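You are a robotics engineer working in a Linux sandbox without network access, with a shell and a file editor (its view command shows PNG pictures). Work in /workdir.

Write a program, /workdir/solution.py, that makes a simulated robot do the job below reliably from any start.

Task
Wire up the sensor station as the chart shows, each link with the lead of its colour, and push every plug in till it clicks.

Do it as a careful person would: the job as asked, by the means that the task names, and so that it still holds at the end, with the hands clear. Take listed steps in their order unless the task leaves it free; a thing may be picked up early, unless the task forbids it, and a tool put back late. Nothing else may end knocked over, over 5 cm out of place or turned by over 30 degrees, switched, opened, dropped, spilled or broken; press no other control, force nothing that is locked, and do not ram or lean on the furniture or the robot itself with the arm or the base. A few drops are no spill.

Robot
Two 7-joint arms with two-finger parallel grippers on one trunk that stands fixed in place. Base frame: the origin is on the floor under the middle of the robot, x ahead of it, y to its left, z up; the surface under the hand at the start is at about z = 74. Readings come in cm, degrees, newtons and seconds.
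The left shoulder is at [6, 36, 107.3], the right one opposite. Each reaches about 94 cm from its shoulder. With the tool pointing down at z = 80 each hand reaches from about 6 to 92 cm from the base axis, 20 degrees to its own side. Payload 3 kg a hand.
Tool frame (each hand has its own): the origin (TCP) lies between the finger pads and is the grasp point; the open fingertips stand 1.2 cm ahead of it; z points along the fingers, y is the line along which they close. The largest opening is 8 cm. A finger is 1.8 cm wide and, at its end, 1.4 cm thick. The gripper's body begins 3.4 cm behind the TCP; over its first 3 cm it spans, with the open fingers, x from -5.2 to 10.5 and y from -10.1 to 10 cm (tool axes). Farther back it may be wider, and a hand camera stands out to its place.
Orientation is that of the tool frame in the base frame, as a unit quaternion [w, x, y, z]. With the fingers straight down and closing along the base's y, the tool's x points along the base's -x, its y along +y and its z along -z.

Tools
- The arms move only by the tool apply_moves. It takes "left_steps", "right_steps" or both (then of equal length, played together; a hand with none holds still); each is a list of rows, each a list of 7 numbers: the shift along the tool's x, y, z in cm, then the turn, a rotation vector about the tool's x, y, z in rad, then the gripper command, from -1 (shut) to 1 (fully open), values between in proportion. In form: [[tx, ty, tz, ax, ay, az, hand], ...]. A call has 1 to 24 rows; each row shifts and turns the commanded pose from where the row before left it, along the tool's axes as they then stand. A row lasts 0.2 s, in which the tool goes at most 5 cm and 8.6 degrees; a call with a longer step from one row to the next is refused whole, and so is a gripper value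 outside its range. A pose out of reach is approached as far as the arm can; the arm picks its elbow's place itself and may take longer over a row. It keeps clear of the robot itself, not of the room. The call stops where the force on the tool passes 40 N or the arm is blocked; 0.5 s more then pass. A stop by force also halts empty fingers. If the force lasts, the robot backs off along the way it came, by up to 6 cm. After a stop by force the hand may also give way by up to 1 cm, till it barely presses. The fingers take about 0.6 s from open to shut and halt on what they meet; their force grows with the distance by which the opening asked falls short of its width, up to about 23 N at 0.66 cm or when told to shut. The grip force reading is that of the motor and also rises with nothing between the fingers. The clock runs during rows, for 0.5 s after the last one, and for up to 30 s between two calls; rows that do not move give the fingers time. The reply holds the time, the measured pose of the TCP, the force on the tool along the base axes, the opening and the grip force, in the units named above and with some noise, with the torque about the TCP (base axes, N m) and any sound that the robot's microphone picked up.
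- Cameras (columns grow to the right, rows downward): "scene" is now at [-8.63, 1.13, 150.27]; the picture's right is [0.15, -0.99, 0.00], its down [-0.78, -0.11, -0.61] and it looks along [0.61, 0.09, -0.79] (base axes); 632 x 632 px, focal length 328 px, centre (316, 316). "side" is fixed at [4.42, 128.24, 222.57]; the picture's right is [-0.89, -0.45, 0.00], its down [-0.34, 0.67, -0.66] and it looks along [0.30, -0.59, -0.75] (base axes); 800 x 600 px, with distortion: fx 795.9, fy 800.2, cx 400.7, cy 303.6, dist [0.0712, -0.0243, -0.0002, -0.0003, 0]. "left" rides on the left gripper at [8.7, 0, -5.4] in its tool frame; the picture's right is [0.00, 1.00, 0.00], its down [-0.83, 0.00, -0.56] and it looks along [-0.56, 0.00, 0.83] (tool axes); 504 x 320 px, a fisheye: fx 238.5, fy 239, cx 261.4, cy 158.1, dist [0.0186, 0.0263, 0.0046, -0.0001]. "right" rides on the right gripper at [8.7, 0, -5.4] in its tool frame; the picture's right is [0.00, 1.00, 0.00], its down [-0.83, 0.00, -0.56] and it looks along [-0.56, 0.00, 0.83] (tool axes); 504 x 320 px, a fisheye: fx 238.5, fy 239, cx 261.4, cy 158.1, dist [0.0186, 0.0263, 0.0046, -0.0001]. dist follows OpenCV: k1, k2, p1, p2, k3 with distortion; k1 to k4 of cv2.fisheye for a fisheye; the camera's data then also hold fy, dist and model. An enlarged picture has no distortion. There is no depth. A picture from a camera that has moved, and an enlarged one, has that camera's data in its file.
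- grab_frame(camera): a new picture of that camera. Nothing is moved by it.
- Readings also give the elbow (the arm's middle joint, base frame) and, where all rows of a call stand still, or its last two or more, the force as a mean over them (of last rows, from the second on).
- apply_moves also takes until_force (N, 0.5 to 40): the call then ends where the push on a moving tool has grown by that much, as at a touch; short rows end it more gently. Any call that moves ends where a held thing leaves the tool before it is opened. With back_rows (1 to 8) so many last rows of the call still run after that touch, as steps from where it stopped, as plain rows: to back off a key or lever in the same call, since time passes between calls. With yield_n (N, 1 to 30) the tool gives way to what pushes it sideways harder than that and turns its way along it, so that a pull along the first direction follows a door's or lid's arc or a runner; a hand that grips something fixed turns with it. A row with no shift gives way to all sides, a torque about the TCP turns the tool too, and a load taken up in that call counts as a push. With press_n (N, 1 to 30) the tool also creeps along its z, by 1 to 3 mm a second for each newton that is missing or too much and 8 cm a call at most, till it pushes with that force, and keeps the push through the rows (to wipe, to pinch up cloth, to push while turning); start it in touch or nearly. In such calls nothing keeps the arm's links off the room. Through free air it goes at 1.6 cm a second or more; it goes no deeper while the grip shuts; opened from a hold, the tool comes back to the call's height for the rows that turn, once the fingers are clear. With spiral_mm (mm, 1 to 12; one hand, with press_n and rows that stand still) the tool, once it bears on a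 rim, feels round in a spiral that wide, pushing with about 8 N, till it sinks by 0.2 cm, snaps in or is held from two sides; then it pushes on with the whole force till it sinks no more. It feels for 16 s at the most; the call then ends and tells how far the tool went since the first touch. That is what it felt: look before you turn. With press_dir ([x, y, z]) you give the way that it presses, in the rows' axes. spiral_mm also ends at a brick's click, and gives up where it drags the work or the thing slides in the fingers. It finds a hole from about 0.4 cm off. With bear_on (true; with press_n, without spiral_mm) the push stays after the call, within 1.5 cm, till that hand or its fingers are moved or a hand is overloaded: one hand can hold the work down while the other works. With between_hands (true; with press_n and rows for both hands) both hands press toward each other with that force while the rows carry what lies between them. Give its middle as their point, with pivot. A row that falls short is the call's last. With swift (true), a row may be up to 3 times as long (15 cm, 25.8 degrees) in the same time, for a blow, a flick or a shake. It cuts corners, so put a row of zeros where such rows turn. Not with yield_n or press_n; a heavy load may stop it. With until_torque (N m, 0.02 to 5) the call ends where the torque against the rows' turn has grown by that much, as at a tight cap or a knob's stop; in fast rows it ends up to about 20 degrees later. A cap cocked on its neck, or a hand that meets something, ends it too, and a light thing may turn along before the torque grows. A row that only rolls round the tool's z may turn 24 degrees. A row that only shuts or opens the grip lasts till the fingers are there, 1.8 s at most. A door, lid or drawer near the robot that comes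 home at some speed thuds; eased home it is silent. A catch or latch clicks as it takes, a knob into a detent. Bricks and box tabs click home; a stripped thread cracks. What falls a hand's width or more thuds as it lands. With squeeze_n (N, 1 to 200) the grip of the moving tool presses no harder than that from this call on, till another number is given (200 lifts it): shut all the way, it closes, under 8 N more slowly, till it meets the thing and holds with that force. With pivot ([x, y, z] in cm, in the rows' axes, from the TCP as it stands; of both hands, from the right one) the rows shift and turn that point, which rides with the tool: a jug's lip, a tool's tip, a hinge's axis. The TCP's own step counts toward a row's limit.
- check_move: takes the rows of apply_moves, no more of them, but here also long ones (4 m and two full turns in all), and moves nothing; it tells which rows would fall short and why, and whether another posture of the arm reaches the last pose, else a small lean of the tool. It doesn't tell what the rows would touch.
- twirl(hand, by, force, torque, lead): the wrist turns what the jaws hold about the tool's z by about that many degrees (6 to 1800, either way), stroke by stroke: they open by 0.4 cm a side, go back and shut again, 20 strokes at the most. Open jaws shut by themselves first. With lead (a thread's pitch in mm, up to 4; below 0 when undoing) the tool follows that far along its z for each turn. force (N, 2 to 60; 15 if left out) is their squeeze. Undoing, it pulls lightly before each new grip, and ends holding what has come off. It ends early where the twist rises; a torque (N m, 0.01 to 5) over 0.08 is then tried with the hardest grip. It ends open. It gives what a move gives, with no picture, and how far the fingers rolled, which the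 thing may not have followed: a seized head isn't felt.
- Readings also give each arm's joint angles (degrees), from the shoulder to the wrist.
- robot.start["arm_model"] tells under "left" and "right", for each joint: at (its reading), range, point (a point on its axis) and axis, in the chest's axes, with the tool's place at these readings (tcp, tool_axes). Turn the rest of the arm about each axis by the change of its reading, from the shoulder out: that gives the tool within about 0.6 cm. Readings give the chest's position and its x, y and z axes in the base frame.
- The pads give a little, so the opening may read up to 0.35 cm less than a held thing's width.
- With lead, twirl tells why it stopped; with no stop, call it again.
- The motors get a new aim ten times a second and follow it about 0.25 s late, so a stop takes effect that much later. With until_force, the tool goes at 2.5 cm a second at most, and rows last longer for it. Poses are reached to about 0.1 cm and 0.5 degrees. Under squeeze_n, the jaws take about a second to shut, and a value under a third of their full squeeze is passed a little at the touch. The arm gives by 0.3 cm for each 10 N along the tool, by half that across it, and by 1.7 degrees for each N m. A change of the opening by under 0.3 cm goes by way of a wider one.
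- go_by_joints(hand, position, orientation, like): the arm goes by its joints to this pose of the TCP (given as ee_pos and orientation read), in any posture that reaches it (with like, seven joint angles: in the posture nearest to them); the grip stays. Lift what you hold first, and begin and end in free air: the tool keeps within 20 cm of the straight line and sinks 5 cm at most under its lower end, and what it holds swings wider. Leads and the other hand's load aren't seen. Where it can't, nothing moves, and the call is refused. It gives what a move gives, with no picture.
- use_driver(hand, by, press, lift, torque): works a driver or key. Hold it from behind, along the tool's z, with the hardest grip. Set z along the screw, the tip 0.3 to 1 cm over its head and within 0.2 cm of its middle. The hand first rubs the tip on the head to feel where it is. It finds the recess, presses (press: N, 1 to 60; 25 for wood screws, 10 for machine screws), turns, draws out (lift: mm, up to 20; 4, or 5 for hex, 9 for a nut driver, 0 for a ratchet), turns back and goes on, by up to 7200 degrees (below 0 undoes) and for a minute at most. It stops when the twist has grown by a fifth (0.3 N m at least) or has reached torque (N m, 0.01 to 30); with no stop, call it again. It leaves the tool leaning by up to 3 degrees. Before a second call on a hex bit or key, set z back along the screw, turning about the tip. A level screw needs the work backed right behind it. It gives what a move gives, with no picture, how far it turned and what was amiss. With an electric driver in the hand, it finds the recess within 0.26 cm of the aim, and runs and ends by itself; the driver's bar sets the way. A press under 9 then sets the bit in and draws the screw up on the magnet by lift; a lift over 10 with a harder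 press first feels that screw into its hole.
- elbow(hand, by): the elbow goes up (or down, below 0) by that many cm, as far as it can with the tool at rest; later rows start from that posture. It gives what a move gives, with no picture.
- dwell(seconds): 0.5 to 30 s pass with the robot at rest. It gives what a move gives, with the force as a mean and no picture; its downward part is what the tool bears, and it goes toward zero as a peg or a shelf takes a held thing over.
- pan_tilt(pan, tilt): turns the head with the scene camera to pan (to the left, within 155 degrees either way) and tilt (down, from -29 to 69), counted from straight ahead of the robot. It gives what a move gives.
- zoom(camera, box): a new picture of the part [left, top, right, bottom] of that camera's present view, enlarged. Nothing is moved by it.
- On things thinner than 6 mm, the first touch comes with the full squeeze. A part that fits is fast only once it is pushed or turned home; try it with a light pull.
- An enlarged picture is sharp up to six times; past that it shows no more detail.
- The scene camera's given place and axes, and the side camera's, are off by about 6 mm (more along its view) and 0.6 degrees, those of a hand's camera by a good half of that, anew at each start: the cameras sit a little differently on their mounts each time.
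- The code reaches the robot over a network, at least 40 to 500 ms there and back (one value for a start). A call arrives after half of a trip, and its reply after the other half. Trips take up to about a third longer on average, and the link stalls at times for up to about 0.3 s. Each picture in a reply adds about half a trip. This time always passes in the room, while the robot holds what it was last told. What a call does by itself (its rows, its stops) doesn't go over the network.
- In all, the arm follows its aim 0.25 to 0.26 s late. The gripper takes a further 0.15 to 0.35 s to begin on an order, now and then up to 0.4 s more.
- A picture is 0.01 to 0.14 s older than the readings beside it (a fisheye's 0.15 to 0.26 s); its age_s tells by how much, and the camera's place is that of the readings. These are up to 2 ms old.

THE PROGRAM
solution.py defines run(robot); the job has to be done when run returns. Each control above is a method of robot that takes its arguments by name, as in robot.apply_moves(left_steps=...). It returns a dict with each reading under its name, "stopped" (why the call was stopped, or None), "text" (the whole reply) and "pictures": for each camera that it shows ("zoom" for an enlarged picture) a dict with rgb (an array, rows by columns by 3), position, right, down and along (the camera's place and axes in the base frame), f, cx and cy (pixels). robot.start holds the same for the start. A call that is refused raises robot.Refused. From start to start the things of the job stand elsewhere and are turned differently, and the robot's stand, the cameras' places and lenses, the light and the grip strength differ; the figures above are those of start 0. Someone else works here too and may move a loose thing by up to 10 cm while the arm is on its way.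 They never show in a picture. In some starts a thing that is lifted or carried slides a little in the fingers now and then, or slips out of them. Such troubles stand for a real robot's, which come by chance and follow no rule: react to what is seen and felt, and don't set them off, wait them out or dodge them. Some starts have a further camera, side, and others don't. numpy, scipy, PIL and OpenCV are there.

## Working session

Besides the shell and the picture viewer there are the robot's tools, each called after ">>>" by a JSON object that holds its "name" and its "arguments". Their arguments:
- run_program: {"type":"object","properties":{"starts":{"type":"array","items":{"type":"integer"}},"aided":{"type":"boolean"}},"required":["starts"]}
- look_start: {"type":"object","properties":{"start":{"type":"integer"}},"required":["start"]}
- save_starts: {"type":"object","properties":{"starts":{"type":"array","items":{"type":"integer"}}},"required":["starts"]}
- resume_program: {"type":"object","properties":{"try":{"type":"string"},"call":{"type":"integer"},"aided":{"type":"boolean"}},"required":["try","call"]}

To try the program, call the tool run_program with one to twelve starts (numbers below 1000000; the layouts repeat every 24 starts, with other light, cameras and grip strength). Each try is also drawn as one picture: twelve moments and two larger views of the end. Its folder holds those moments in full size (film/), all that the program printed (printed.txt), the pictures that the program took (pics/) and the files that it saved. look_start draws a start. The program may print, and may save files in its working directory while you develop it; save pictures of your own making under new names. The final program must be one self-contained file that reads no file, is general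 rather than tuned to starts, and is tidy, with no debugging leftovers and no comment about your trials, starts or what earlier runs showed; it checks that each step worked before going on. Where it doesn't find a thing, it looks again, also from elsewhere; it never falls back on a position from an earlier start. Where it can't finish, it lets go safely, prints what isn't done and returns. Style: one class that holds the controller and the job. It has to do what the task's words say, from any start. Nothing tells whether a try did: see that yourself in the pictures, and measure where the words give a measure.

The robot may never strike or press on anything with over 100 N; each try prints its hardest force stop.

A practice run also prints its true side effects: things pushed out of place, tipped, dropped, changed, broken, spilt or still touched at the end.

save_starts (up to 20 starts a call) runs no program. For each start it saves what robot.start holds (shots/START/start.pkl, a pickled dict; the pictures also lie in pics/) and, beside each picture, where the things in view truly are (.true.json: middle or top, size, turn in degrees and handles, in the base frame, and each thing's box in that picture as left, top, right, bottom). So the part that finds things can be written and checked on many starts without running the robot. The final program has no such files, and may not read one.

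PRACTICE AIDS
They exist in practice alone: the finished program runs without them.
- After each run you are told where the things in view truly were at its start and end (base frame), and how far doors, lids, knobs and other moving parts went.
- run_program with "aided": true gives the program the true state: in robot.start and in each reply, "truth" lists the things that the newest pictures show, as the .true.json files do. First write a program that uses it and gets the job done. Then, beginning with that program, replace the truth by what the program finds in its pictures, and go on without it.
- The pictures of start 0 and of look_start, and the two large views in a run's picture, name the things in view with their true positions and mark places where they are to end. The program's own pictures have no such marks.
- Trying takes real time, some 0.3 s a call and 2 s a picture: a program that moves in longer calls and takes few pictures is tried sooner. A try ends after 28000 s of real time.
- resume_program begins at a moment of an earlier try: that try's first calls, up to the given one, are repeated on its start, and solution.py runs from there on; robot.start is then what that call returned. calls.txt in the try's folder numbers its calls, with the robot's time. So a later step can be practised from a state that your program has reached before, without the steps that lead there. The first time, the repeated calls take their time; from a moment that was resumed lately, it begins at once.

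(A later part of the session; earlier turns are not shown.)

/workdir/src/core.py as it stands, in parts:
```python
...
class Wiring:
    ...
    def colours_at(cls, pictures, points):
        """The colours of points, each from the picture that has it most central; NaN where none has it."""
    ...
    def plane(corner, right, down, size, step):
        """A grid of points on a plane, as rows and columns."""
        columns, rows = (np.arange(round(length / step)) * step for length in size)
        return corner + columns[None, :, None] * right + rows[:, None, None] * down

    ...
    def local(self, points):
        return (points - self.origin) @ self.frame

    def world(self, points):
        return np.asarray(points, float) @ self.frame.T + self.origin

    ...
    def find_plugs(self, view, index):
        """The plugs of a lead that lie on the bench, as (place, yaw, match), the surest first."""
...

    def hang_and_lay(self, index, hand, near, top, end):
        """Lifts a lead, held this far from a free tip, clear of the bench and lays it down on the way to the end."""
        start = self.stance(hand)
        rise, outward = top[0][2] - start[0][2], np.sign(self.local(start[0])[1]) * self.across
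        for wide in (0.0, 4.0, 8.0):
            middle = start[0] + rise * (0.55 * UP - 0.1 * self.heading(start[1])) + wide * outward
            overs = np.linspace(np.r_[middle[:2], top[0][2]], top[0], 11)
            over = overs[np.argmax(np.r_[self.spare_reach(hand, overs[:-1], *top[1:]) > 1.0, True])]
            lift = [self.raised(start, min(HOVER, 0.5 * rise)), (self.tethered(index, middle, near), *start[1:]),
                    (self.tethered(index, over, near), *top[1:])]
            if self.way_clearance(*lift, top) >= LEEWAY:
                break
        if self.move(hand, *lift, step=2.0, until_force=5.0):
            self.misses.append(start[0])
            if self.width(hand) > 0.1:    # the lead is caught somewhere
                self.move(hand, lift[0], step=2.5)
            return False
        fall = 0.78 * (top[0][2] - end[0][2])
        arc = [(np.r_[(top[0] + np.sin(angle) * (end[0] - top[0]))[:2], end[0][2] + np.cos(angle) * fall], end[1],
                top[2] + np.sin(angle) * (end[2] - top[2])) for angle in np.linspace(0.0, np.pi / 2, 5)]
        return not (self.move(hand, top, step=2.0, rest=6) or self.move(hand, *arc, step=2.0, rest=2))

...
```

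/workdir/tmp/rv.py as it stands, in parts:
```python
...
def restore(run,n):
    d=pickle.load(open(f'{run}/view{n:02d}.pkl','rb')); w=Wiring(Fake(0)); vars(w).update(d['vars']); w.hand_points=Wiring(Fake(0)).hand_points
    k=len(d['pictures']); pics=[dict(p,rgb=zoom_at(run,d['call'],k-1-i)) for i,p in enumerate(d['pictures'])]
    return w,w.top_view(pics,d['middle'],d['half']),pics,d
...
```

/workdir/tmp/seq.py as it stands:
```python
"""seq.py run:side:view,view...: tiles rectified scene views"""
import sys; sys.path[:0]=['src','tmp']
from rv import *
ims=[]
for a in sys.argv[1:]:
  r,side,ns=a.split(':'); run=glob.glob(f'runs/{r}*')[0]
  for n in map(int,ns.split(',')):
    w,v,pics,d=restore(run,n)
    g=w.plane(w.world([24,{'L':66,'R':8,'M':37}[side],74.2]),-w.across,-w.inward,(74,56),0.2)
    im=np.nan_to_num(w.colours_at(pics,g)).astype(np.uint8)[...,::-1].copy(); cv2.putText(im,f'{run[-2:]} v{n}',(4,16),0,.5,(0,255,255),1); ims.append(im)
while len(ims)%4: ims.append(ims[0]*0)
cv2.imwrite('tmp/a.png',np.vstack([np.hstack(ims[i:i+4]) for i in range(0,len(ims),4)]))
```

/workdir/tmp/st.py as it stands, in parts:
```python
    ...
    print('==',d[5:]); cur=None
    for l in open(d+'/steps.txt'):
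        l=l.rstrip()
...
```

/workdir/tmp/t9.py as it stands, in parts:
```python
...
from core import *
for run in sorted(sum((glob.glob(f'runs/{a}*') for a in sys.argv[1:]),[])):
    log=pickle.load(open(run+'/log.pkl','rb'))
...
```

>>> {"name": "run_program", "arguments": {"starts": [91,53,82,65,79,51,48,33,39,32,38,42], "aided": true}}

```text
start 91: the program ran to its end; ended at 706 s after 284 calls; force stops 0; side effects: none; picture: runs/019_start91/film.png
truly, at the start (base frame, cm): orange lead middle [59.2, 46.5, 74.3]; orange plug middle [68.7, 56.4, 74.7], turned 127.0 degrees; orange plug middle [71.4, 52.9, 74.7], turned 127.0 degrees; grey lead middle [78.7, 40.7, 74.3]; grey plug middle [92.4, 42.3, 74.7], turned 88.0 degrees; grey plug middle [92.2, 37.9, 74.7], turned 87.0 degrees; purple lead middle [75.2, -28.1, 74.4]; purple plug middle [86.8, -20.4, 74.7], turned 112.0 degrees; purple plug middle [88.3, -24.5, 74.7], turned 118.0 degrees; green lead middle [75.6, -35.1, 74.6]; green plug middle [89.3, -34.2, 74.7], turned -85.0 degrees; green plug middle [88.3, -38.3, 74.8], turned -107.0 degrees; wiring chart middle [95.2, 10.5, 95.3], turned -90.0 degrees
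truly, at the end (base frame, cm): orange lead middle [57.4, 22.3, 78.8]; orange plug middle [67.3, 33.0, 77.9], turned 90.0 degrees; orange plug middle [67.3, 12.6, 78.0], turned -90.0 degrees; grey lead middle [55.1, 20.6, 75.4]; grey plug middle [67.3, 25.5, 78.0], turned 89.0 degrees; grey plug middle [67.3, 17.8, 78.0], turned -90.0 degrees; purple lead middle [55.0, 0.3, 75.9]; purple plug middle [67.3, -5.5, 78.0], turned -90.0 degrees; purple plug middle [67.3, 2.2, 78.0], turned 91.0 degrees; green lead middle [56.4, -3.0, 77.6]; green plug middle [67.3, 7.4, 78.0], turned 90.0 degrees; green plug middle [67.3, -13.0, 77.9], turned -90.0 degrees
The station is wired as the chart shows; every plug has clicked.
plugged [0, 1, 2, 3, 4, 5, 6, 7] drags 4 picks 8 presses 8 t 705.4 real 1892

start 53: the program ran to its end; ended at 813 s after 309 calls; force stops 0; side effects: none; picture: runs/019_start53/film.png
truly, at the start (base frame, cm): orange lead middle [77.8, 48.4, 74.3]; orange plug middle [89.8, 53.7, 74.7], turned 117.0 degrees; orange plug middle [91.7, 49.8, 74.7], turned 117.0 degrees; grey lead middle [62.6, 42.7, 74.3]; grey plug middle [76.2, 44.4, 74.7], turned 88.0 degrees; grey plug middle [76.1, 40.0, 74.7], turned 88.0 degrees; purple lead middle [66.1, -28.5, 74.6]; purple plug middle [77.1, -20.3, 74.8], turned 114.0 degrees; purple plug middle [79.7, -25.1, 74.8], turned 115.0 degrees; green lead middle [74.5, -29.2, 74.4]; green plug middle [87.2, -31.4, 74.7], turned 66.0 degrees; green plug middle [87.2, -36.1, 74.7], turned 70.0 degrees; wiring chart middle [94.4, 10.0, 95.3], turned -90.0 degrees
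truly, at the end (base frame, cm): orange lead middle [60.1, 22.2, 76.2]; orange plug middle [67.3, 12.6, 78.0], turned 90.0 degrees; orange plug middle [67.3, 33.0, 78.0], turned -90.0 degrees; grey lead middle [55.2, 18.9, 76.0]; grey plug middle [67.3, 17.8, 78.0], turned -95.0 degrees; grey plug middle [67.3, 25.5, 78.0], turned -90.0 degrees; purple lead middle [59.4, 5.3, 77.2]; purple plug middle [67.3, -5.5, 77.9], turned -90.0 degrees; purple plug middle [67.3, 2.2, 78.0], turned 88.0 degrees; green lead middle [56.7, -2.9, 76.4]; green plug middle [67.3, 7.4, 78.0], turned -89.0 degrees; green plug middle [67.3, -13.0, 78.0], turned -91.0 degrees
The station is wired as the chart shows; every plug has clicked.
plugged [0, 1, 2, 3, 4, 5, 6, 7] drags 5 picks 8 presses 8 t 812.4 real 2049

start 82: the program ran to its end; ended at 651 s after 270 calls; force stops 0; side effects: none; picture: runs/019_start82/film.png
truly, at the start (base frame, cm): orange lead middle [58.6, 53.3, 74.3]; orange plug middle [72.4, 53.6, 74.7], turned 82.0 degrees; orange plug middle [71.8, 49.2, 74.7], turned 82.0 degrees; grey lead middle [75.8, 40.7, 74.3]; grey plug middle [88.4, 45.7, 74.7], turned 107.0 degrees; grey plug middle [89.7, 41.4, 74.7], turned 107.0 degrees; purple lead middle [80.4, -14.1, 77.4]; purple plug middle [90.3, -21.2, 74.7], turned 56.0 degrees; purple plug middle [87.8, -24.9, 74.7], turned 56.0 degrees; green lead middle [59.8, -28.5, 74.3]; green plug middle [72.5, -33.7, 74.7], turned 59.0 degrees; green plug middle [70.2, -37.4, 74.7], turned 59.0 degrees; wiring chart middle [95.0, 9.4, 95.3], turned -89.0 degrees
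truly, at the end (base frame, cm): orange lead middle [57.1, 22.1, 77.4]; orange plug middle [67.3, 33.0, 78.0], turned 90.0 degrees; orange plug middle [67.3, 12.6, 78.0], turned -90.0 degrees; grey lead middle [54.6, 21.7, 77.3]; grey plug middle [67.3, 25.5, 78.1], turned 90.0 degrees; grey plug middle [67.3, 17.8, 78.0], turned -90.0 degrees; purple lead middle [55.2, -1.8, 76.7]; purple plug middle [67.3, -5.5, 78.0], turned -90.0 degrees; purple plug middle [67.3, 2.2, 78.1], turned 87.0 degrees; green lead middle [56.6, -2.3, 76.9]; green plug middle [67.3, 7.4, 78.1], turned -90.0 degrees; green plug middle [67.3, -13.0, 78.0], turned 90.0 degrees
The station is wired as the chart shows; every plug has clicked.
plugged [0, 1, 2, 3, 4, 5, 6, 7] drags 3 picks 8 presses 8 t 650.3 real 1760

start 65: the program ran to its end; ended at 683 s after 291 calls; force stops 0; side effects: none; picture: runs/019_start65/film.png
truly, at the start (base frame, cm): orange lead middle [55.0, 63.9, 74.2]; orange plug middle [69.0, 63.5, 74.7], turned 83.0 degrees; orange plug middle [67.7, 59.5, 74.7], turned 79.0 degrees; grey lead middle [57.8, 57.6, 74.3]; grey plug middle [70.6, 53.0, 74.7], turned 61.0 degrees; grey plug middle [68.6, 49.1, 74.7], turned 58.0 degrees; purple lead middle [62.3, -15.7, 74.3]; purple plug middle [74.9, -10.0, 74.7], turned 105.0 degrees; purple plug middle [76.0, -14.3, 74.7], turned 105.0 degrees; green lead middle [75.6, -32.0, 74.3]; green plug middle [86.1, -23.3, 74.7], turned 120.0 degrees; green plug middle [88.4, -27.1, 74.7], turned 120.0 degrees
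truly, at the end (base frame, cm): orange lead middle [57.1, 32.4, 77.3]; orange plug middle [67.3, 43.0, 78.0], turned 90.0 degrees; orange plug middle [67.3, 22.6, 78.0], turned -90.0 degrees; grey lead middle [54.7, 30.4, 78.2]; grey plug middle [67.3, 27.8, 78.0], turned 90.0 degrees; grey plug middle [67.3, 35.5, 78.1], turned -90.0 degrees; purple lead middle [55.5, 8.1, 76.0]; purple plug middle [67.3, 12.2, 78.0], turned -91.0 degrees; purple plug middle [67.3, 4.5, 78.1], turned -90.0 degrees; green lead middle [56.6, 7.1, 75.8]; green plug middle [67.3, 17.4, 78.1], turned 90.0 degrees; green plug middle [67.3, -3.0, 77.9], turned 90.0 degrees
The station is wired as the chart shows; every plug has clicked.
plugged [0, 1, 2, 3, 4, 5, 6, 7] drags 4 picks 8 presses 8 t 682.7 real 1873

start 79: the program ran to its end; ended at 905 s after 438 calls; force stops 1, the hardest at 40 N; side effects: none; picture: runs/019_start79/film.png
truly, at the start (base frame, cm): orange lead middle [68.7, 45.7, 74.3]; orange plug middle [78.6, 55.1, 74.7], turned 120.0 degrees; orange plug middle [81.2, 51.5, 74.7], turned 126.0 degrees; grey lead middle [60.8, 43.3, 74.5]; grey plug middle [75.3, 43.5, 74.8], turned 83.0 degrees; grey plug middle [72.8, 37.3, 74.7], turned 82.0 degrees; purple lead middle [76.7, -21.0, 74.3]; purple plug middle [88.1, -16.3, 74.7], turned 91.0 degrees; purple plug middle [91.6, -20.2, 74.7], turned 100.0 degrees; green lead middle [75.0, -28.4, 74.4]; green plug middle [87.8, -33.6, 74.7], turned 60.0 degrees; green plug middle [85.5, -37.3, 74.7], turned 58.0 degrees; wiring chart middle [94.4, 10.0, 95.3], turned -90.0 degrees
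truly, at the end (base frame, cm): orange lead middle [55.9, 36.1, 75.1]; orange plug middle [67.0, 33.1, 78.1], turned 88.0 degrees; orange plug middle [69.8, 38.9, 74.8], turned 107.0 degrees; grey lead middle [54.7, 21.2, 75.5]; grey plug middle [67.3, 17.8, 78.0], turned -90.0 degrees; grey plug middle [67.2, 25.6, 78.0], turned -91.0 degrees; purple lead middle [54.7, -0.7, 77.6]; purple plug middle [67.3, -5.5, 77.9], turned -89.0 degrees; purple plug middle [67.3, 2.2, 78.0], turned 89.0 degrees; green lead middle [57.2, -2.0, 77.3]; green plug middle [67.3, 7.4, 78.0], turned -90.0 degrees; green plug middle [67.3, -13.0, 77.9], turned 90.0 degrees
Not done: the plugs would not go in. Links of the chart not wired, counted from the top: [1].
plugged [0, 1, 2, 3, 5, 6, 7] drags 15 picks 7 presses 8 t 905.1 real 2155

start 51: the program ran to its end; ended at 793 s after 342 calls; force stops 0; side effects: none; picture: runs/019_start51/film.png
truly, at the start (base frame, cm): orange lead middle [72.3, 56.5, 74.3]; orange plug middle [84.3, 63.1, 74.7], turned 109.0 degrees; orange plug middle [85.8, 58.9, 74.7], turned 109.0 degrees; grey lead middle [77.7, 44.4, 74.3]; grey plug middle [89.8, 49.2, 74.7], turned 115.0 degrees; grey plug middle [91.7, 45.2, 74.7], turned 115.0 degrees; purple lead middle [77.6, -13.6, 76.1]; purple plug middle [89.5, -8.3, 74.7], turned 103.0 degrees; purple plug middle [90.5, -12.6, 74.7], turned 103.0 degrees; green lead middle [62.6, -19.5, 74.3]; green plug middle [75.5, -24.0, 74.7], turned 61.0 degrees; green plug middle [73.4, -27.9, 74.7], turned 61.0 degrees; wiring chart middle [94.4, 15.0, 95.3], turned -90.0 degrees
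truly, at the end (base frame, cm): orange lead middle [57.4, 27.4, 78.8]; orange plug middle [67.3, 38.0, 78.0], turned 90.0 degrees; orange plug middle [67.3, 17.6, 78.0], turned -90.0 degrees; grey lead middle [55.4, 24.3, 75.6]; grey plug middle [67.3, 22.8, 78.0], turned 90.0 degrees; grey plug middle [67.3, 30.5, 78.0], turned -90.0 degrees; purple lead middle [55.0, 3.6, 76.5]; purple plug middle [67.3, -0.5, 77.9], turned -96.0 degrees; purple plug middle [67.3, 7.2, 78.0], turned 86.0 degrees; green lead middle [56.6, 2.7, 76.5]; green plug middle [67.3, 12.4, 78.0], turned -90.0 degrees; green plug middle [67.3, -8.0, 78.0], turned 90.0 degrees
The station is wired as the chart shows; every plug has clicked.
plugged [0, 1, 2, 3, 4, 5, 6, 7] drags 5 picks 8 presses 10 t 792.4 real 2037

start 48: the program ran to its end; ended at 1071 s after 456 calls; force stops 0; side effects: none; picture: runs/019_start48/film.png
truly, at the start (base frame, cm): orange lead middle [53.9, 57.6, 74.2]; orange plug middle [67.6, 58.2, 74.7], turned 84.0 degrees; orange plug middle [67.1, 54.0, 74.7], turned 84.0 degrees; grey lead middle [69.8, 42.9, 74.3]; grey plug middle [81.8, 49.5, 74.7], turned 110.0 degrees; grey plug middle [83.3, 45.3, 74.7], turned 109.0 degrees; purple lead middle [70.2, -26.0, 74.3]; purple plug middle [82.1, -19.1, 74.7], turned 113.0 degrees; purple plug middle [83.7, -23.1, 74.7], turned 110.0 degrees; green lead middle [61.5, -34.7, 74.3]; green plug middle [74.8, -32.6, 74.7], turned 94.0 degrees; green plug middle [75.0, -34.2, 74.7], turned 97.0 degrees; wiring chart middle [94.4, 10.0, 95.3], turned -90.0 degrees
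truly, at the end (base frame, cm): orange lead middle [58.5, 46.3, 76.4]; orange plug middle [67.3, 33.0, 78.0], turned 90.0 degrees; orange plug middle [71.9, 57.3, 74.7], turned -73.0 degrees; grey lead middle [55.1, 21.3, 75.7]; grey plug middle [67.3, 17.8, 77.9], turned 90.0 degrees; grey plug middle [67.3, 25.5, 77.9], turned -94.0 degrees; purple lead middle [55.5, 1.1, 76.0]; purple plug middle [67.3, -5.5, 78.0], turned -90.0 degrees; purple plug middle [67.3, 2.2, 78.0], turned 90.0 degrees; green lead middle [51.5, -13.4, 66.3]; green plug middle [67.2, -13.0, 78.0], turned -89.0 degrees; green plug middle [50.6, -13.0, 44.0], turned 13.0 degrees
Not done: the plugs would not go in. Links of the chart not wired, counted from the top: [1, 4].
plugged [0, 1, 2, 5, 6, 7] drags 15 picks 7 presses 6 t 1071.1 real 2533

start 33: the program ran to its end; ended at 647 s after 247 calls; force stops 0; side effects: none; picture: runs/019_start33/film.png
truly, at the start (base frame, cm): orange lead middle [60.8, 55.9, 74.3]; orange plug middle [74.6, 55.0, 74.7], turned 77.0 degrees; orange plug middle [73.6, 50.7, 74.7], turned 77.0 degrees; grey lead middle [72.7, 46.4, 74.3]; grey plug middle [86.2, 43.4, 74.7], turned 64.0 degrees; grey plug middle [84.3, 39.4, 74.7], turned 64.0 degrees; purple lead middle [78.3, -20.9, 74.3]; purple plug middle [92.0, -21.9, 74.7], turned 77.0 degrees; purple plug middle [91.0, -26.2, 74.7], turned 77.0 degrees; green lead middle [62.9, -37.7, 74.3]; green plug middle [75.1, -31.5, 74.7], turned 107.0 degrees; green plug middle [76.5, -35.7, 74.7], turned 107.0 degrees
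truly, at the end (base frame, cm): orange lead middle [57.1, 22.3, 77.4]; orange plug middle [67.3, 33.0, 77.9], turned 90.0 degrees; orange plug middle [67.3, 12.6, 78.0], turned -89.0 degrees; grey lead middle [55.1, 23.9, 77.7]; grey plug middle [67.3, 25.5, 78.0], turned -90.0 degrees; grey plug middle [67.3, 17.8, 78.1], turned -89.0 degrees; purple lead middle [54.4, -2.2, 78.5]; purple plug middle [67.3, -5.5, 78.0], turned 90.0 degrees; purple plug middle [67.3, 2.2, 78.0], turned 90.0 degrees; green lead middle [57.4, -2.4, 77.2]; green plug middle [67.3, 7.4, 78.0], turned -90.0 degrees; green plug middle [67.4, -13.0, 78.0], turned 90.0 degrees
The station is wired as the chart shows; every plug has clicked.
plugged [0, 1, 2, 3, 4, 5, 6, 7] drags 2 picks 8 presses 8 t 645.3 real 1755

start 39: the program ran to its end; ended at 776 s after 318 calls; force stops 0; side effects: none; picture: runs/019_start39/film.png
truly, at the start (base frame, cm): orange lead middle [59.1, 49.2, 74.4]; orange plug middle [72.5, 53.6, 74.7], turned 98.0 degrees; orange plug middle [72.5, 48.6, 74.8], turned 101.0 degrees; grey lead middle [73.5, 48.1, 74.3]; grey plug middle [87.2, 47.2, 74.7], turned 81.0 degrees; grey plug middle [86.3, 43.1, 74.7], turned 78.0 degrees; purple lead middle [55.0, -22.5, 74.2]; purple plug middle [68.3, -18.8, 74.7], turned 96.0 degrees; purple plug middle [68.8, -23.1, 74.7], turned 96.0 degrees; green lead middle [77.8, -32.2, 74.3]; green plug middle [89.7, -25.3, 74.7], turned 111.0 degrees; green plug middle [91.3, -29.4, 74.7], turned 111.0 degrees
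truly, at the end (base frame, cm): orange lead middle [56.9, 22.5, 76.9]; orange plug middle [67.4, 12.6, 78.0], turned -90.0 degrees; orange plug middle [67.3, 33.0, 78.0], turned -90.0 degrees; grey lead middle [54.8, 20.5, 75.6]; grey plug middle [67.3, 25.5, 78.0], turned 90.0 degrees; grey plug middle [67.3, 17.8, 78.0], turned -91.0 degrees; purple lead middle [54.6, -2.1, 75.9]; purple plug middle [67.3, -5.5, 77.9], turned -89.0 degrees; purple plug middle [67.3, 2.2, 78.1], turned -91.0 degrees; green lead middle [60.0, -3.1, 75.8]; green plug middle [67.3, -13.0, 78.0], turned -90.0 degrees; green plug middle [67.3, 7.4, 78.0], turned -89.0 degrees
The station is wired as the chart shows; every plug has clicked.
plugged [0, 1, 2, 3, 4, 5, 6, 7] drags 5 picks 8 presses 8 t 775.3 real 2132

start 32: the program ran to its end; ended at 644 s after 269 calls; force stops 0; side effects: none; picture: runs/019_start32/film.png
truly, at the start (base frame, cm): orange lead middle [77.6, 43.2, 74.3]; orange plug middle [91.0, 41.4, 74.7], turned 77.0 degrees; orange plug middle [90.0, 37.1, 74.7], turned 77.0 degrees; grey lead middle [53.8, 43.7, 74.2]; grey plug middle [67.4, 42.1, 74.7], turned 75.0 degrees; grey plug middle [66.2, 37.9, 74.7], turned 75.0 degrees; purple lead middle [73.7, -19.1, 74.3]; purple plug middle [87.6, -18.3, 74.7], turned 77.0 degrees; purple plug middle [86.6, -22.7, 74.7], turned 77.0 degrees; green lead middle [67.5, -29.6, 74.3]; green plug middle [80.1, -35.1, 74.7], turned 57.0 degrees; green plug middle [77.7, -38.8, 74.7], turned 57.0 degrees
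truly, at the end (base frame, cm): orange lead middle [58.0, 21.9, 78.1]; orange plug middle [67.3, 12.6, 77.9], turned 89.0 degrees; orange plug middle [67.3, 33.0, 77.9], turned -90.0 degrees; grey lead middle [54.8, 22.3, 75.4]; grey plug middle [67.3, 17.8, 78.0], turned 90.0 degrees; grey plug middle [67.2, 25.5, 78.1], turned 89.0 degrees; purple lead middle [54.8, -1.1, 77.5]; purple plug middle [67.3, -5.5, 78.0], turned -89.0 degrees; purple plug middle [67.3, 2.2, 78.0], turned 90.0 degrees; green lead middle [57.4, -2.1, 77.3]; green plug middle [67.3, 7.4, 77.9], turned -90.0 degrees; green plug middle [67.3, -13.0, 78.0], turned 90.0 degrees
The station is wired as the chart shows; every plug has clicked.
plugged [0, 1, 2, 3, 4, 5, 6, 7] drags 2 picks 8 presses 8 t 642.6 real 1820

start 38: the program ran to its end; ended at 613 s after 260 calls; force stops 0; side effects: none; picture: runs/019_start38/film.png
truly, at the start (base frame, cm): orange lead middle [63.0, 57.4, 74.3]; orange plug middle [76.5, 60.1, 74.7], turned 92.0 degrees; orange plug middle [76.7, 55.7, 74.7], turned 92.0 degrees; grey lead middle [78.9, 41.4, 74.3]; grey plug middle [92.6, 43.0, 74.7], turned 87.0 degrees; grey plug middle [92.3, 38.5, 74.7], turned 87.0 degrees; purple lead middle [78.9, -18.0, 76.0]; purple plug middle [91.3, -13.1, 74.7], turned 96.0 degrees; purple plug middle [91.8, -17.5, 74.7], turned 96.0 degrees; green lead middle [60.5, -29.1, 74.3]; green plug middle [73.1, -34.5, 74.7], turned 58.0 degrees; green plug middle [70.8, -38.2, 74.7], turned 58.0 degrees; wiring chart middle [94.2, 9.0, 95.3], turned -90.0 degrees
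truly, at the end (base frame, cm): orange lead middle [56.9, 22.5, 77.3]; orange plug middle [67.3, 33.0, 78.0], turned 90.0 degrees; orange plug middle [67.3, 12.7, 78.0], turned -91.0 degrees; grey lead middle [54.5, 22.8, 77.6]; grey plug middle [67.4, 17.8, 78.0], turned 90.0 degrees; grey plug middle [67.3, 25.5, 78.0], turned 90.0 degrees; purple lead middle [55.0, -1.0, 77.3]; purple plug middle [67.3, -5.5, 78.0], turned -89.0 degrees; purple plug middle [67.3, 2.2, 78.0], turned 91.0 degrees; green lead middle [57.4, -2.2, 77.2]; green plug middle [67.3, 7.4, 78.0], turned -90.0 degrees; green plug middle [67.3, -13.0, 78.1], turned 90.0 degrees
The station is wired as the chart shows; every plug has clicked.
plugged [0, 1, 2, 3, 4, 5, 6, 7] drags 2 picks 8 presses 8 t 611.8 real 1669

start 42: the program ran to its end; ended at 1290 s after 506 calls; force stops 0; side effects: none; picture: runs/019_start42/film.png
truly, at the start (base frame, cm): orange lead middle [55.1, 68.7, 74.2]; orange plug middle [68.2, 64.7, 74.7], turned 64.0 degrees; orange plug middle [66.3, 60.8, 74.7], turned 64.0 degrees; grey lead middle [64.8, 57.7, 74.3]; grey plug middle [78.1, 53.6, 74.7], turned 59.0 degrees; grey plug middle [75.8, 49.8, 74.7], turned 59.0 degrees; purple lead middle [58.8, -7.7, 74.3]; purple plug middle [71.9, -11.7, 74.7], turned 64.0 degrees; purple plug middle [69.9, -15.7, 74.7], turned 64.0 degrees; green lead middle [75.9, -16.2, 74.3]; green plug middle [88.0, -11.4, 74.7], turned 64.0 degrees; green plug middle [86.0, -15.4, 74.7], turned 64.0 degrees; wiring chart middle [94.4, 20.0, 95.3], turned -90.0 degrees
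truly, at the end (base frame, cm): orange lead middle [51.4, 42.4, 65.5]; orange plug middle [67.2, 43.0, 78.0], turned 89.0 degrees; orange plug middle [49.9, 41.7, 42.8], turned -20.0 degrees; grey lead middle [54.9, 32.8, 77.4]; grey plug middle [67.3, 35.5, 78.0], turned 90.0 degrees; grey plug middle [67.3, 27.8, 78.0], turned -90.0 degrees; purple lead middle [61.6, 4.3, 77.4]; purple plug middle [67.3, 12.2, 78.0], turned -90.0 degrees; purple plug middle [67.3, 4.4, 78.0], turned 91.0 degrees; green lead middle [65.6, 9.3, 77.6]; green plug middle [67.3, 17.4, 78.0], turned -90.0 degrees; green plug middle [67.2, -3.0, 78.0], turned 91.0 degrees
Not done: the plugs would not go in. Links of the chart not wired, counted from the top: [1].
plugged [0, 1, 2, 3, 5, 6, 7] drags 13 picks 9 presses 16 t 1289.4 real 2726
```

```bash
cd /workdir && python3 tmp/st.py 019_start79 019_start48 019_start42 | cut -c1-170
```

```text
== 019_start79
#35 v1 PLUG 3 R (86 -37 -32) g1.41 pitch5.00 P
#60 v3 PLUG 3 R (79 -40 -35) g1.4 P
#82 v5 relay 2 R (72 -26 34 28) 24 (89 -41 109 0 28) (66 -27 0 28) g0.27
#101 v7 PLUG 2 R (82 -44 -36) g1.38 p! P
#127 v9 relay 2 R (65 -22 101 3) 6 (75 -36 82 85 3) (74 -32 85 3) g0.3
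#145 v11 PLUG 2 R (77 -34 -42) g1.37 P
#168 v13 relay 1 L (61 46 -11 3) 18 (82 67 115 0 32) (60 44 0 3) g0.29
#187 v15 PLUG 1 L (75 58 27) g1.37 P
#212 v17 relay 1 L (63 43 -83 3) 10 (72 59 86 -85 3) (71 50 -85 3) g0.32
#231 v19 PLUG 1 L (71 57 93) g1.35 P
#254 v21 PLUG 0 L (76 54 27) g1.35 P
#278 v23 relay 0 L (55 39 -30 3) 18 (76 53 93 30 10) (62 46 30 3) g0.28 lost(w0.28)
#296 v25 relay 0 L (57 39 -39 15) 16 (76 57 92 30 15) (63 49 30 15) g0.31 lost(w0.31)
#314 v27 relay 0 L (58 38 -45 15) 14 (78 57 90 10 15) (66 53 10 15) g0.01
#328 v29 relay 0 L (57 40 -30 15) 16 (76 57 92 30 15) (63 49 30 15) g0.0
#341 v31 relay 0 L (58 38 -67 15) 14 (78 57 90 10 15) (66 53 10 15) g0.0
#354 v33 relay 0 L (55 40 -7 3) 18 (76 53 93 30 10) (62 46 30 3) g0.27 lost(w0.23)
#371 v35 relay 0 L (58 38 -44 15) 14 (78 57 90 10 15) (66 53 10 15) g0.0
#385 v37 relay 0 L (58 38 -45 15) 14 (78 57 90 10 15) (66 53 10 15) g0.0
#399 v39 relay 0 L (57 39 -32 15) 16 (76 57 92 30 15) (63 49 30 15) g0.0
#413 v41 relay 0 L (58 38 -44 15) 14 (78 57 90 10 15) (66 53 10 15) g0.0
#427 v43 relay 0 L (57 39 -31 15) 16 (76 57 92 30 15) (63 49 30 15) g0.0
== 019_start48
#35 v1 relay 1 L (78 48 33 3) 6 (84 63 126 0 42) (57 34 0 3) g0.36
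#54 v3 relay 3 R (59 -38 24 3) 20 (89 -44 113 0 30) (64 -28 0 3) g0.35
#74 v5 relay 3 R (72 -36 -11 3) 12 (83 -48 121 0 38) (59 -21 0 3) g0.33
#93 v7 PLUG 3 R (70 -24 53)
#101 v10 relay 3 R (57 -24 -42 3) 16 (82 -47 116 0 32) (60 -23 0 3) g0.32
#122 v12 PLUG 3 R (77 -40 -26) g1.38 P
#146 v14 relay 3 R (55 -14 6 15) 37 (68 -19 85 85 29) (59 -20 85 15) g0.39 lost(w0.4)
#163 v16 relay 2 R (67 -28 25 3) 20 (89 -44 113 0 30) (64 -28 0 3) g0.36
#182 v18 PLUG 2 R (80 -39 -9) g1.41 P
#208 v20 relay 2 R (62 -22 87 3) 6 (75 -36 82 85 3) (74 -32 85 3) g0.35
#226 v22 PLUG 2 R (76 -34 -38) g1.4 P
#249 v24 PLUG 0 L (67 58 -6) g1.41 P
#273 v26 relay 0 L (66 52 1 3) 12 (73 64 88 50 4) (65 55 50 3) g0.41
#291 v28 relay 0 L (64 55 20 3) 12 (80 56 88 10 4) (70 53 10 3) g0.4
#309 v30 relay 0 L (71 54 14 3) 12 (75 64 87 30 4) (66 58 30 3) g0.41
#327 v32 relay 0 L (68 59 36 3) 10 (80 56 85 10 3) (72 54 10 3) g0.39
#346 v34 relay 1 L (55 52 -68 3) 24 (81 66 108 0 24) (63 47 0 3) g0.37
#366 v36 PLUG 1 L (76 60 -12) g1.36 P
#388 v38 relay 1 L (75 50 59 3) 8 (80 56 84 10 3) (74 54 10 3) g0.34
#407 v40 PLUG 1 L (78 55 26) g1.38 P
#428 v42 relay 3 R (57 -13 4 15) 39 (66 -18 84 85 31) (61 -20 85 15) g0.0
#442 v44 relay 3 R (54 -14 8 3) 36 (68 -20 86 85 28) (59 -20 85 3) g0.35 lost(w0.35)
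== 019_start42
#35 v1 relay 2 R (60 -11 -16 3) 14 (83 -35 119 0 36) (59 -10 0 3) g0.36
#56 v3 relay 2 R (59 -9 -10 3) 12 (83 -35 120 0 36) (59 -9 0 3) g0.37
#79 v5 relay 3 R (74 -18 70 3) 18 (90 -34 114 0 30) (63 -18 0 3) g0.33
#99 v7 PLUG 3 R (73 -25 -85) g1.39 P
#123 v9 relay 3 R (58 -19 -66 3) 26 (75 -14 90 -10 18) (64 -20 -10 3) g0.34
#143 v11 PLUG 3 R (60 -30 -12) g1.38 P
#164 v13 PLUG 2 R (75 -29 -30) g1.38 p! p! pitch5.00 p! p! p! p! down
#212 v15 PLUG 2 R (70 -14 44) g1.39 p! p! p! P
#248 v17 relay 2 R (75 -13 102 28) 6 (75 -26 82 85 28) (74 -22 85 28) g0.36
#265 v19 relay 2 R (75 -21 73 3) 8 (82 -26 83 85 3) (80 -21 85 3) g0.34
#283 v21 relay 1 L (70 58 -40 3) 12 (75 78 121 0 38) (59 46 0 3) g0.4
#306 v23 PLUG 1 L (69 68 44) g1.39 P
#328 v25 PLUG 1 L (52 43 -110)
#336 v28 relay 1 L (54 48 -112 3) 8 (77 63 84 10 3) (71 62 10 3) g0.34
#355 v30 PLUG 1 L (77 61 -10) g1.38 P
#376 v32 relay 0 L (56 66 -12 3) 14 (75 78 119 0 36) (60 47 0 3) g0.33
#398 v34 PLUG 0 L (68 67 44) g1.39 pitch-5.00 P
#421 v36 relay 0 L (54 44 4 15) 37 (67 49 85 -85 29) (59 50 -85 15) g0.34 lost(w0.33)
#440 v38 relay 0 L (56 44 4 15) 39 (66 48 84 -85 31) (61 50 -85 15) g0.04
#456 v40 relay 0 L (54 44 10 28) 37 (68 49 86 -85 29) (59 47 -85 28) g0.39 lost(w0.39)
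#475 v42 PLUG 2 R (83 -24 -55) g1.38 P
#495 v44 relay 0 L (58 44 6 15) 41 (66 48 84 -85 33) (60 49 -85 15) g0.0
```

```bash
cd /workdir && python3 tmp/seq.py 019_start79:L:21,23,25,27,29,33,35,43
```

```text
(no output)
```

View /workdir/tmp/a.png

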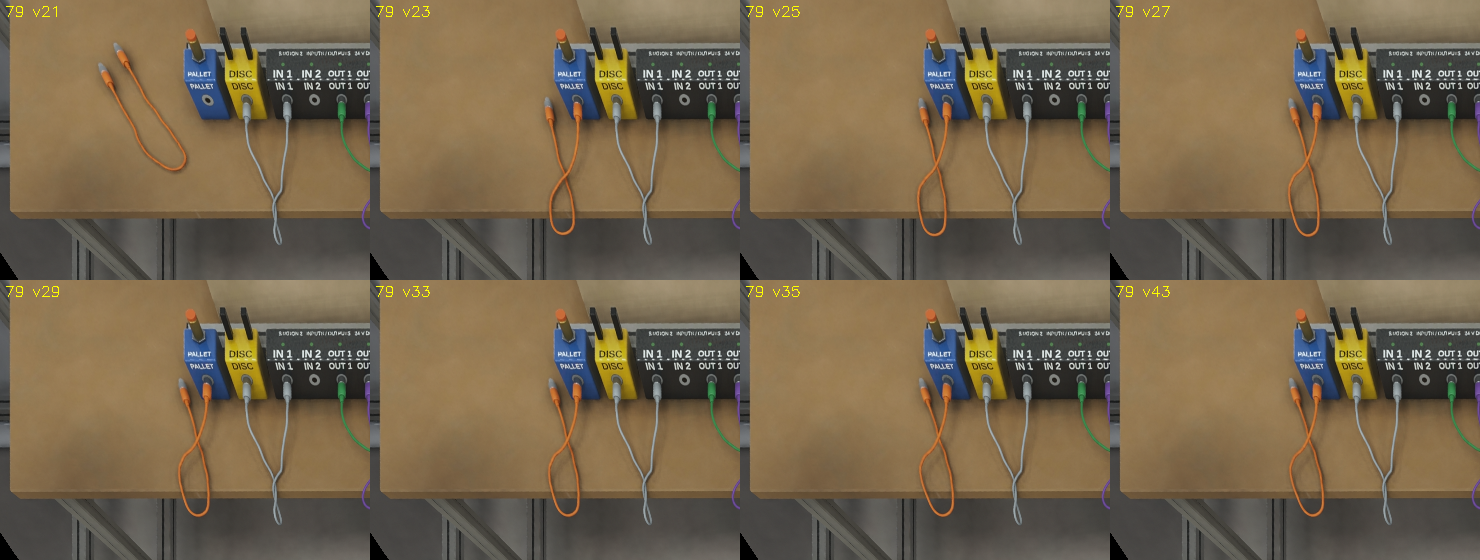

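```bash
cd /workdir && python3 tmp/seq.py 019_start48:R:1,3,5,7,10,12,14,16 019_start48:L:24,26,28,30,32,34,38,42
```

```text
(no output)
```

View /workdir/tmp/a.png

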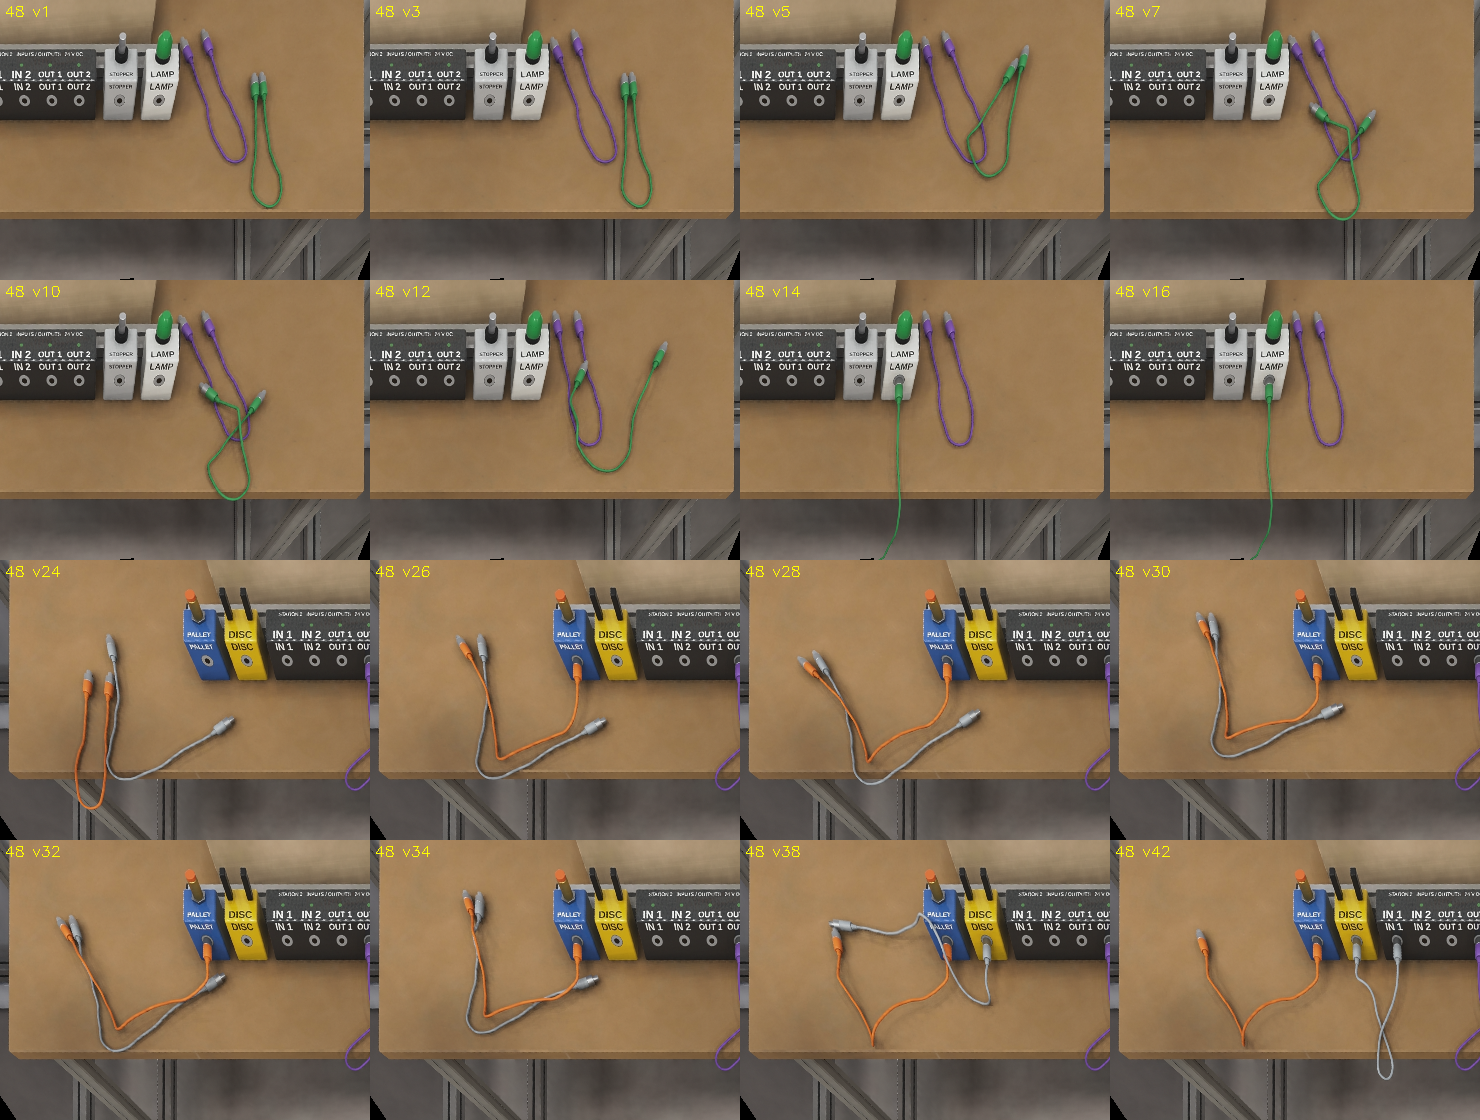

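```bash
cd /workdir && grep -h "hang_and_lay" runs/019_start79/steps.txt | head -3; cat > tmp/lay.py <<'EOF'
import sys,re; sys.path[:0]=['src','tmp']
from rv import *
ims=[]
for run in sorted(sum((glob.glob(f'runs/{a}*') for a in sys.argv[1:]),[])):
    L=open(run+'/steps.txt').read().splitlines()
    for k,l in enumerate(L):
        if 'hang_and_lay' in l and 'True' in l:
            head=[x for x in L[:k] if x.startswith('#')][-1]
            if 'plug_in' not in head and 'unplug' not in head: continue
            top,end=[np.array(x.split(),float) for x in re.findall(r'\(\[(.*?)\]',l)[:2]]
            n=int(re.search(r' v(\d+) ',head).group(1)); idx=int(head.split()[5]); hand=head.split()[6]
            nxt=[x for x in L[k:] if x.startswith('#')]
            if not nxt: continue
            yaw0=re.search(r'\] (-?[\d.]+)',head); yaw0=float(yaw0.group(1)) if yaw0 else 0
            m=int(re.search(r' v(\d+) ',nxt[0]).group(1)); w,v,pics,d=restore(run,m); P=w.find_plugs(v,idx)
            sg=np.sign(w.local(top)[1]-w.local(end)[1])
            print(run[-2:],'v%d'%n,hand[0],'yaw0 %.0f'%(sg*yaw0),'sock v %.0f'%(sg*w.local(end)[1]),'top',(w.local(top)[:2]*[1,sg]).round(),'->',[((w.local(p[0])[:2]*[1,sg]).round().tolist(),round(sg*p[1])) for p in P])
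            g=w.plane(w.world([20,66*sg,74.2]),-sg*w.across,-w.inward,(58,52),0.33)
            im=np.nan_to_num(w.colours_at(pics,g)).astype(np.uint8)[...,::-1].copy(); cv2.putText(im,f'{run[-2:]} v{n} {idx}',(4,12),0,.4,(0,255,255),1); ims.append(im)
            cv2.circle(im,(int((66-sg*w.local(top)[1])/.33),int((20-w.local(top)[0])/.33)),3,(0,0,255),-1)
while len(ims)%8: ims.append(ims[0]*0)
cv2.imwrite('tmp/a.png',np.vstack([np.hstack(ims[i:i+8]) for i in range(0,len(ims),8)]))
EOF
python3 tmp/lay.py 019
```

```text
   #48 t106 hang_and_lay right 3.60 ([86.9 -46.2 128.7] 0.36 45.00) ([61.6 -13.0 77.6] 0.36 17.00) -> True at ([61.5 -13.3 77.6] 0.47 17.02) w 1.4
   #94 t210 hang_and_lay right 23.50 ([89.1 -41.1 109.1] 0.36 28.00) ([65.8 -26.8 77.6] 0.36 28.00) -> True at ([65.6 -26.9 77.6] 0.56 28.02) w 0.27
   #114 t270 hang_and_lay right 3.60 ([85.8 -42.2 128.7] 0.36 45.00) ([61.6 -5.5 77.6] 0.36 17.00) -> True at ([61.6 -5.4 77.5] 0.26 17.02) w 1.39
32 v1 l yaw0 -12 sock v 16 top [14. 53.] -> [([4.0, 41.0], 32)]
32 v7 l yaw0 17 sock v 23 top [12. 58.] -> [([2.0, 48.0], 24)]
32 v11 r yaw0 33 sock v 23 top [10. 58.] -> [([3.0, 49.0], 40)]
32 v17 r yaw0 -7 sock v 16 top [12. 53.] -> [([2.0, 40.0], 33)]
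33 v1 l yaw0 -12 sock v 23 top [12. 58.] -> [([4.0, 51.0], 42)]
33 v7 l yaw0 53 sock v 16 top [14. 53.] -> [([2.0, 44.0], 47)]
33 v11 r yaw0 -17 sock v 23 top [12. 58.] -> [([3.0, 50.0], 39)]
33 v17 r yaw0 51 sock v 15 top [19. 52.] -> [([6.0, 44.0], 26)]
38 v1 r yaw0 32 sock v 23 top [19. 59.] -> [([9.0, 49.0], 33)]
38 v7 r yaw0 30 sock v 16 top [12. 53.] -> [([3.0, 46.0], 52)]
38 v11 l yaw0 2 sock v 23 top [12. 58.] -> [([4.0, 49.0], 38)]
38 v17 l yaw0 88 sock v 15 top [14. 53.] -> [([5.0, 43.0], 39)]
39 v3 r yaw0 -4 sock v 23 top [19. 59.] -> [([10.0, 56.0], 92)]
39 v9 r yaw0 12 sock v 15 top [21. 51.] -> [([9.0, 37.0], 7)]
39 v19 l yaw0 -19 sock v 16 top [14. 50.] -> [([6.0, 46.0], 36)]
39 v23 l yaw0 22 sock v 23 top [11. 55.] -> [([3.0, 50.0], 67)]
42 v7 r yaw0 85 sock v 23 top [21. 58.] -> [([8.0, 52.0], 10)]
42 v13 r yaw0 30 sock v 15 top [10. 53.] -> [([1.0, 34.0], -44), ([-3.0, 12.0], -65)]
42 v15 r yaw0 -44 sock v 15 top [19. 52.] -> [([8.0, 36.0], 48)]
42 v23 l yaw0 44 sock v 8 top [12. 46.] -> [([-17.0, 23.0], -110), ([-1.0, 42.0], -111)]
42 v34 l yaw0 44 sock v 23 top [ 6. 58.] -> []
48 v12 r yaw0 26 sock v 23 top [12. 58.] -> []
48 v18 r yaw0 9 sock v 16 top [12. 53.] -> [([-5.0, 35.0], 47)]
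48 v24 l yaw0 -6 sock v 23 top [12. 58.] -> [([6.0, 47.0], 31)]
48 v36 l yaw0 -12 sock v 15 top [16. 49.] -> [([6.0, 45.0], 83)]
51 v1 r yaw0 29 sock v 23 top [12. 58.] -> [([0.0, 52.0], 44)]
51 v11 r yaw0 20 sock v 16 top [ 8. 54.] -> [([-7.0, 41.0], 82)]
51 v17 l yaw0 11 sock v 16 top [10. 54.] -> [([3.0, 44.0], 62)]
51 v23 l yaw0 17 sock v 23 top [11. 55.] -> [([4.0, 48.0], 32)]
53 v3 l yaw0 12 sock v 23 top [12. 58.] -> [([2.0, 50.0], 80)]
53 v11 l yaw0 31 sock v 15 top [14. 53.] -> [([4.0, 42.0], 48)]
53 v17 r yaw0 36 sock v 23 top [19. 55.] -> [([8.0, 46.0], 32)]
53 v21 r yaw0 3 sock v 15 top [19. 52.] -> [([6.0, 36.0], -21)]
65 v1 r yaw0 -29 sock v 23 top [19. 55.] -> [([2.0, 42.0], 35)]
65 v11 r yaw0 63 sock v 15 top [19. 51.] -> [([3.0, 39.0], 15)]
65 v15 l yaw0 -7 sock v 23 top [ 6. 58.] -> [([-3.0, 55.0], 52)]
65 v21 l yaw0 -78 sock v 15 top [10. 50.] -> [([6.0, 40.0], 36)]
79 v1 r yaw0 32 sock v 23 top [18. 56.] -> [([10.0, 50.0], 35)]
79 v7 r yaw0 36 sock v 15 top [16. 52.] -> [([-2.0, 35.0], 37)]
79 v15 l yaw0 27 sock v 15 top [12. 53.] -> [([-3.0, 40.0], 65)]
79 v21 l yaw0 27 sock v 23 top [12. 58.] -> [([1.0, 30.0], 8)]
82 v1 l yaw0 -8 sock v 23 top [12. 58.] -> [([11.0, 42.0], 13)]
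82 v5 l yaw0 17 sock v 15 top [14. 53.] -> [([6.0, 46.0], 37)]
82 v9 r yaw0 31 sock v 23 top [19. 56.] -> [([6.0, 43.0], 20)]
82 v19 r yaw0 9 sock v 15 top [10. 53.] -> [([0.0, 44.0], 54)]
91 v3 l yaw0 70 sock v 16 top [14. 53.] -> [([6.0, 47.0], 46)]
91 v9 l yaw0 14 sock v 23 top [12. 58.] -> [([3.0, 52.0], 43)]
91 v15 r yaw0 8 sock v 16 top [10. 54.] -> [([1.0, 41.0], 17)]
91 v21 r yaw0 18 sock v 23 top [18. 56.] -> [([3.0, 48.0], 34)]
```

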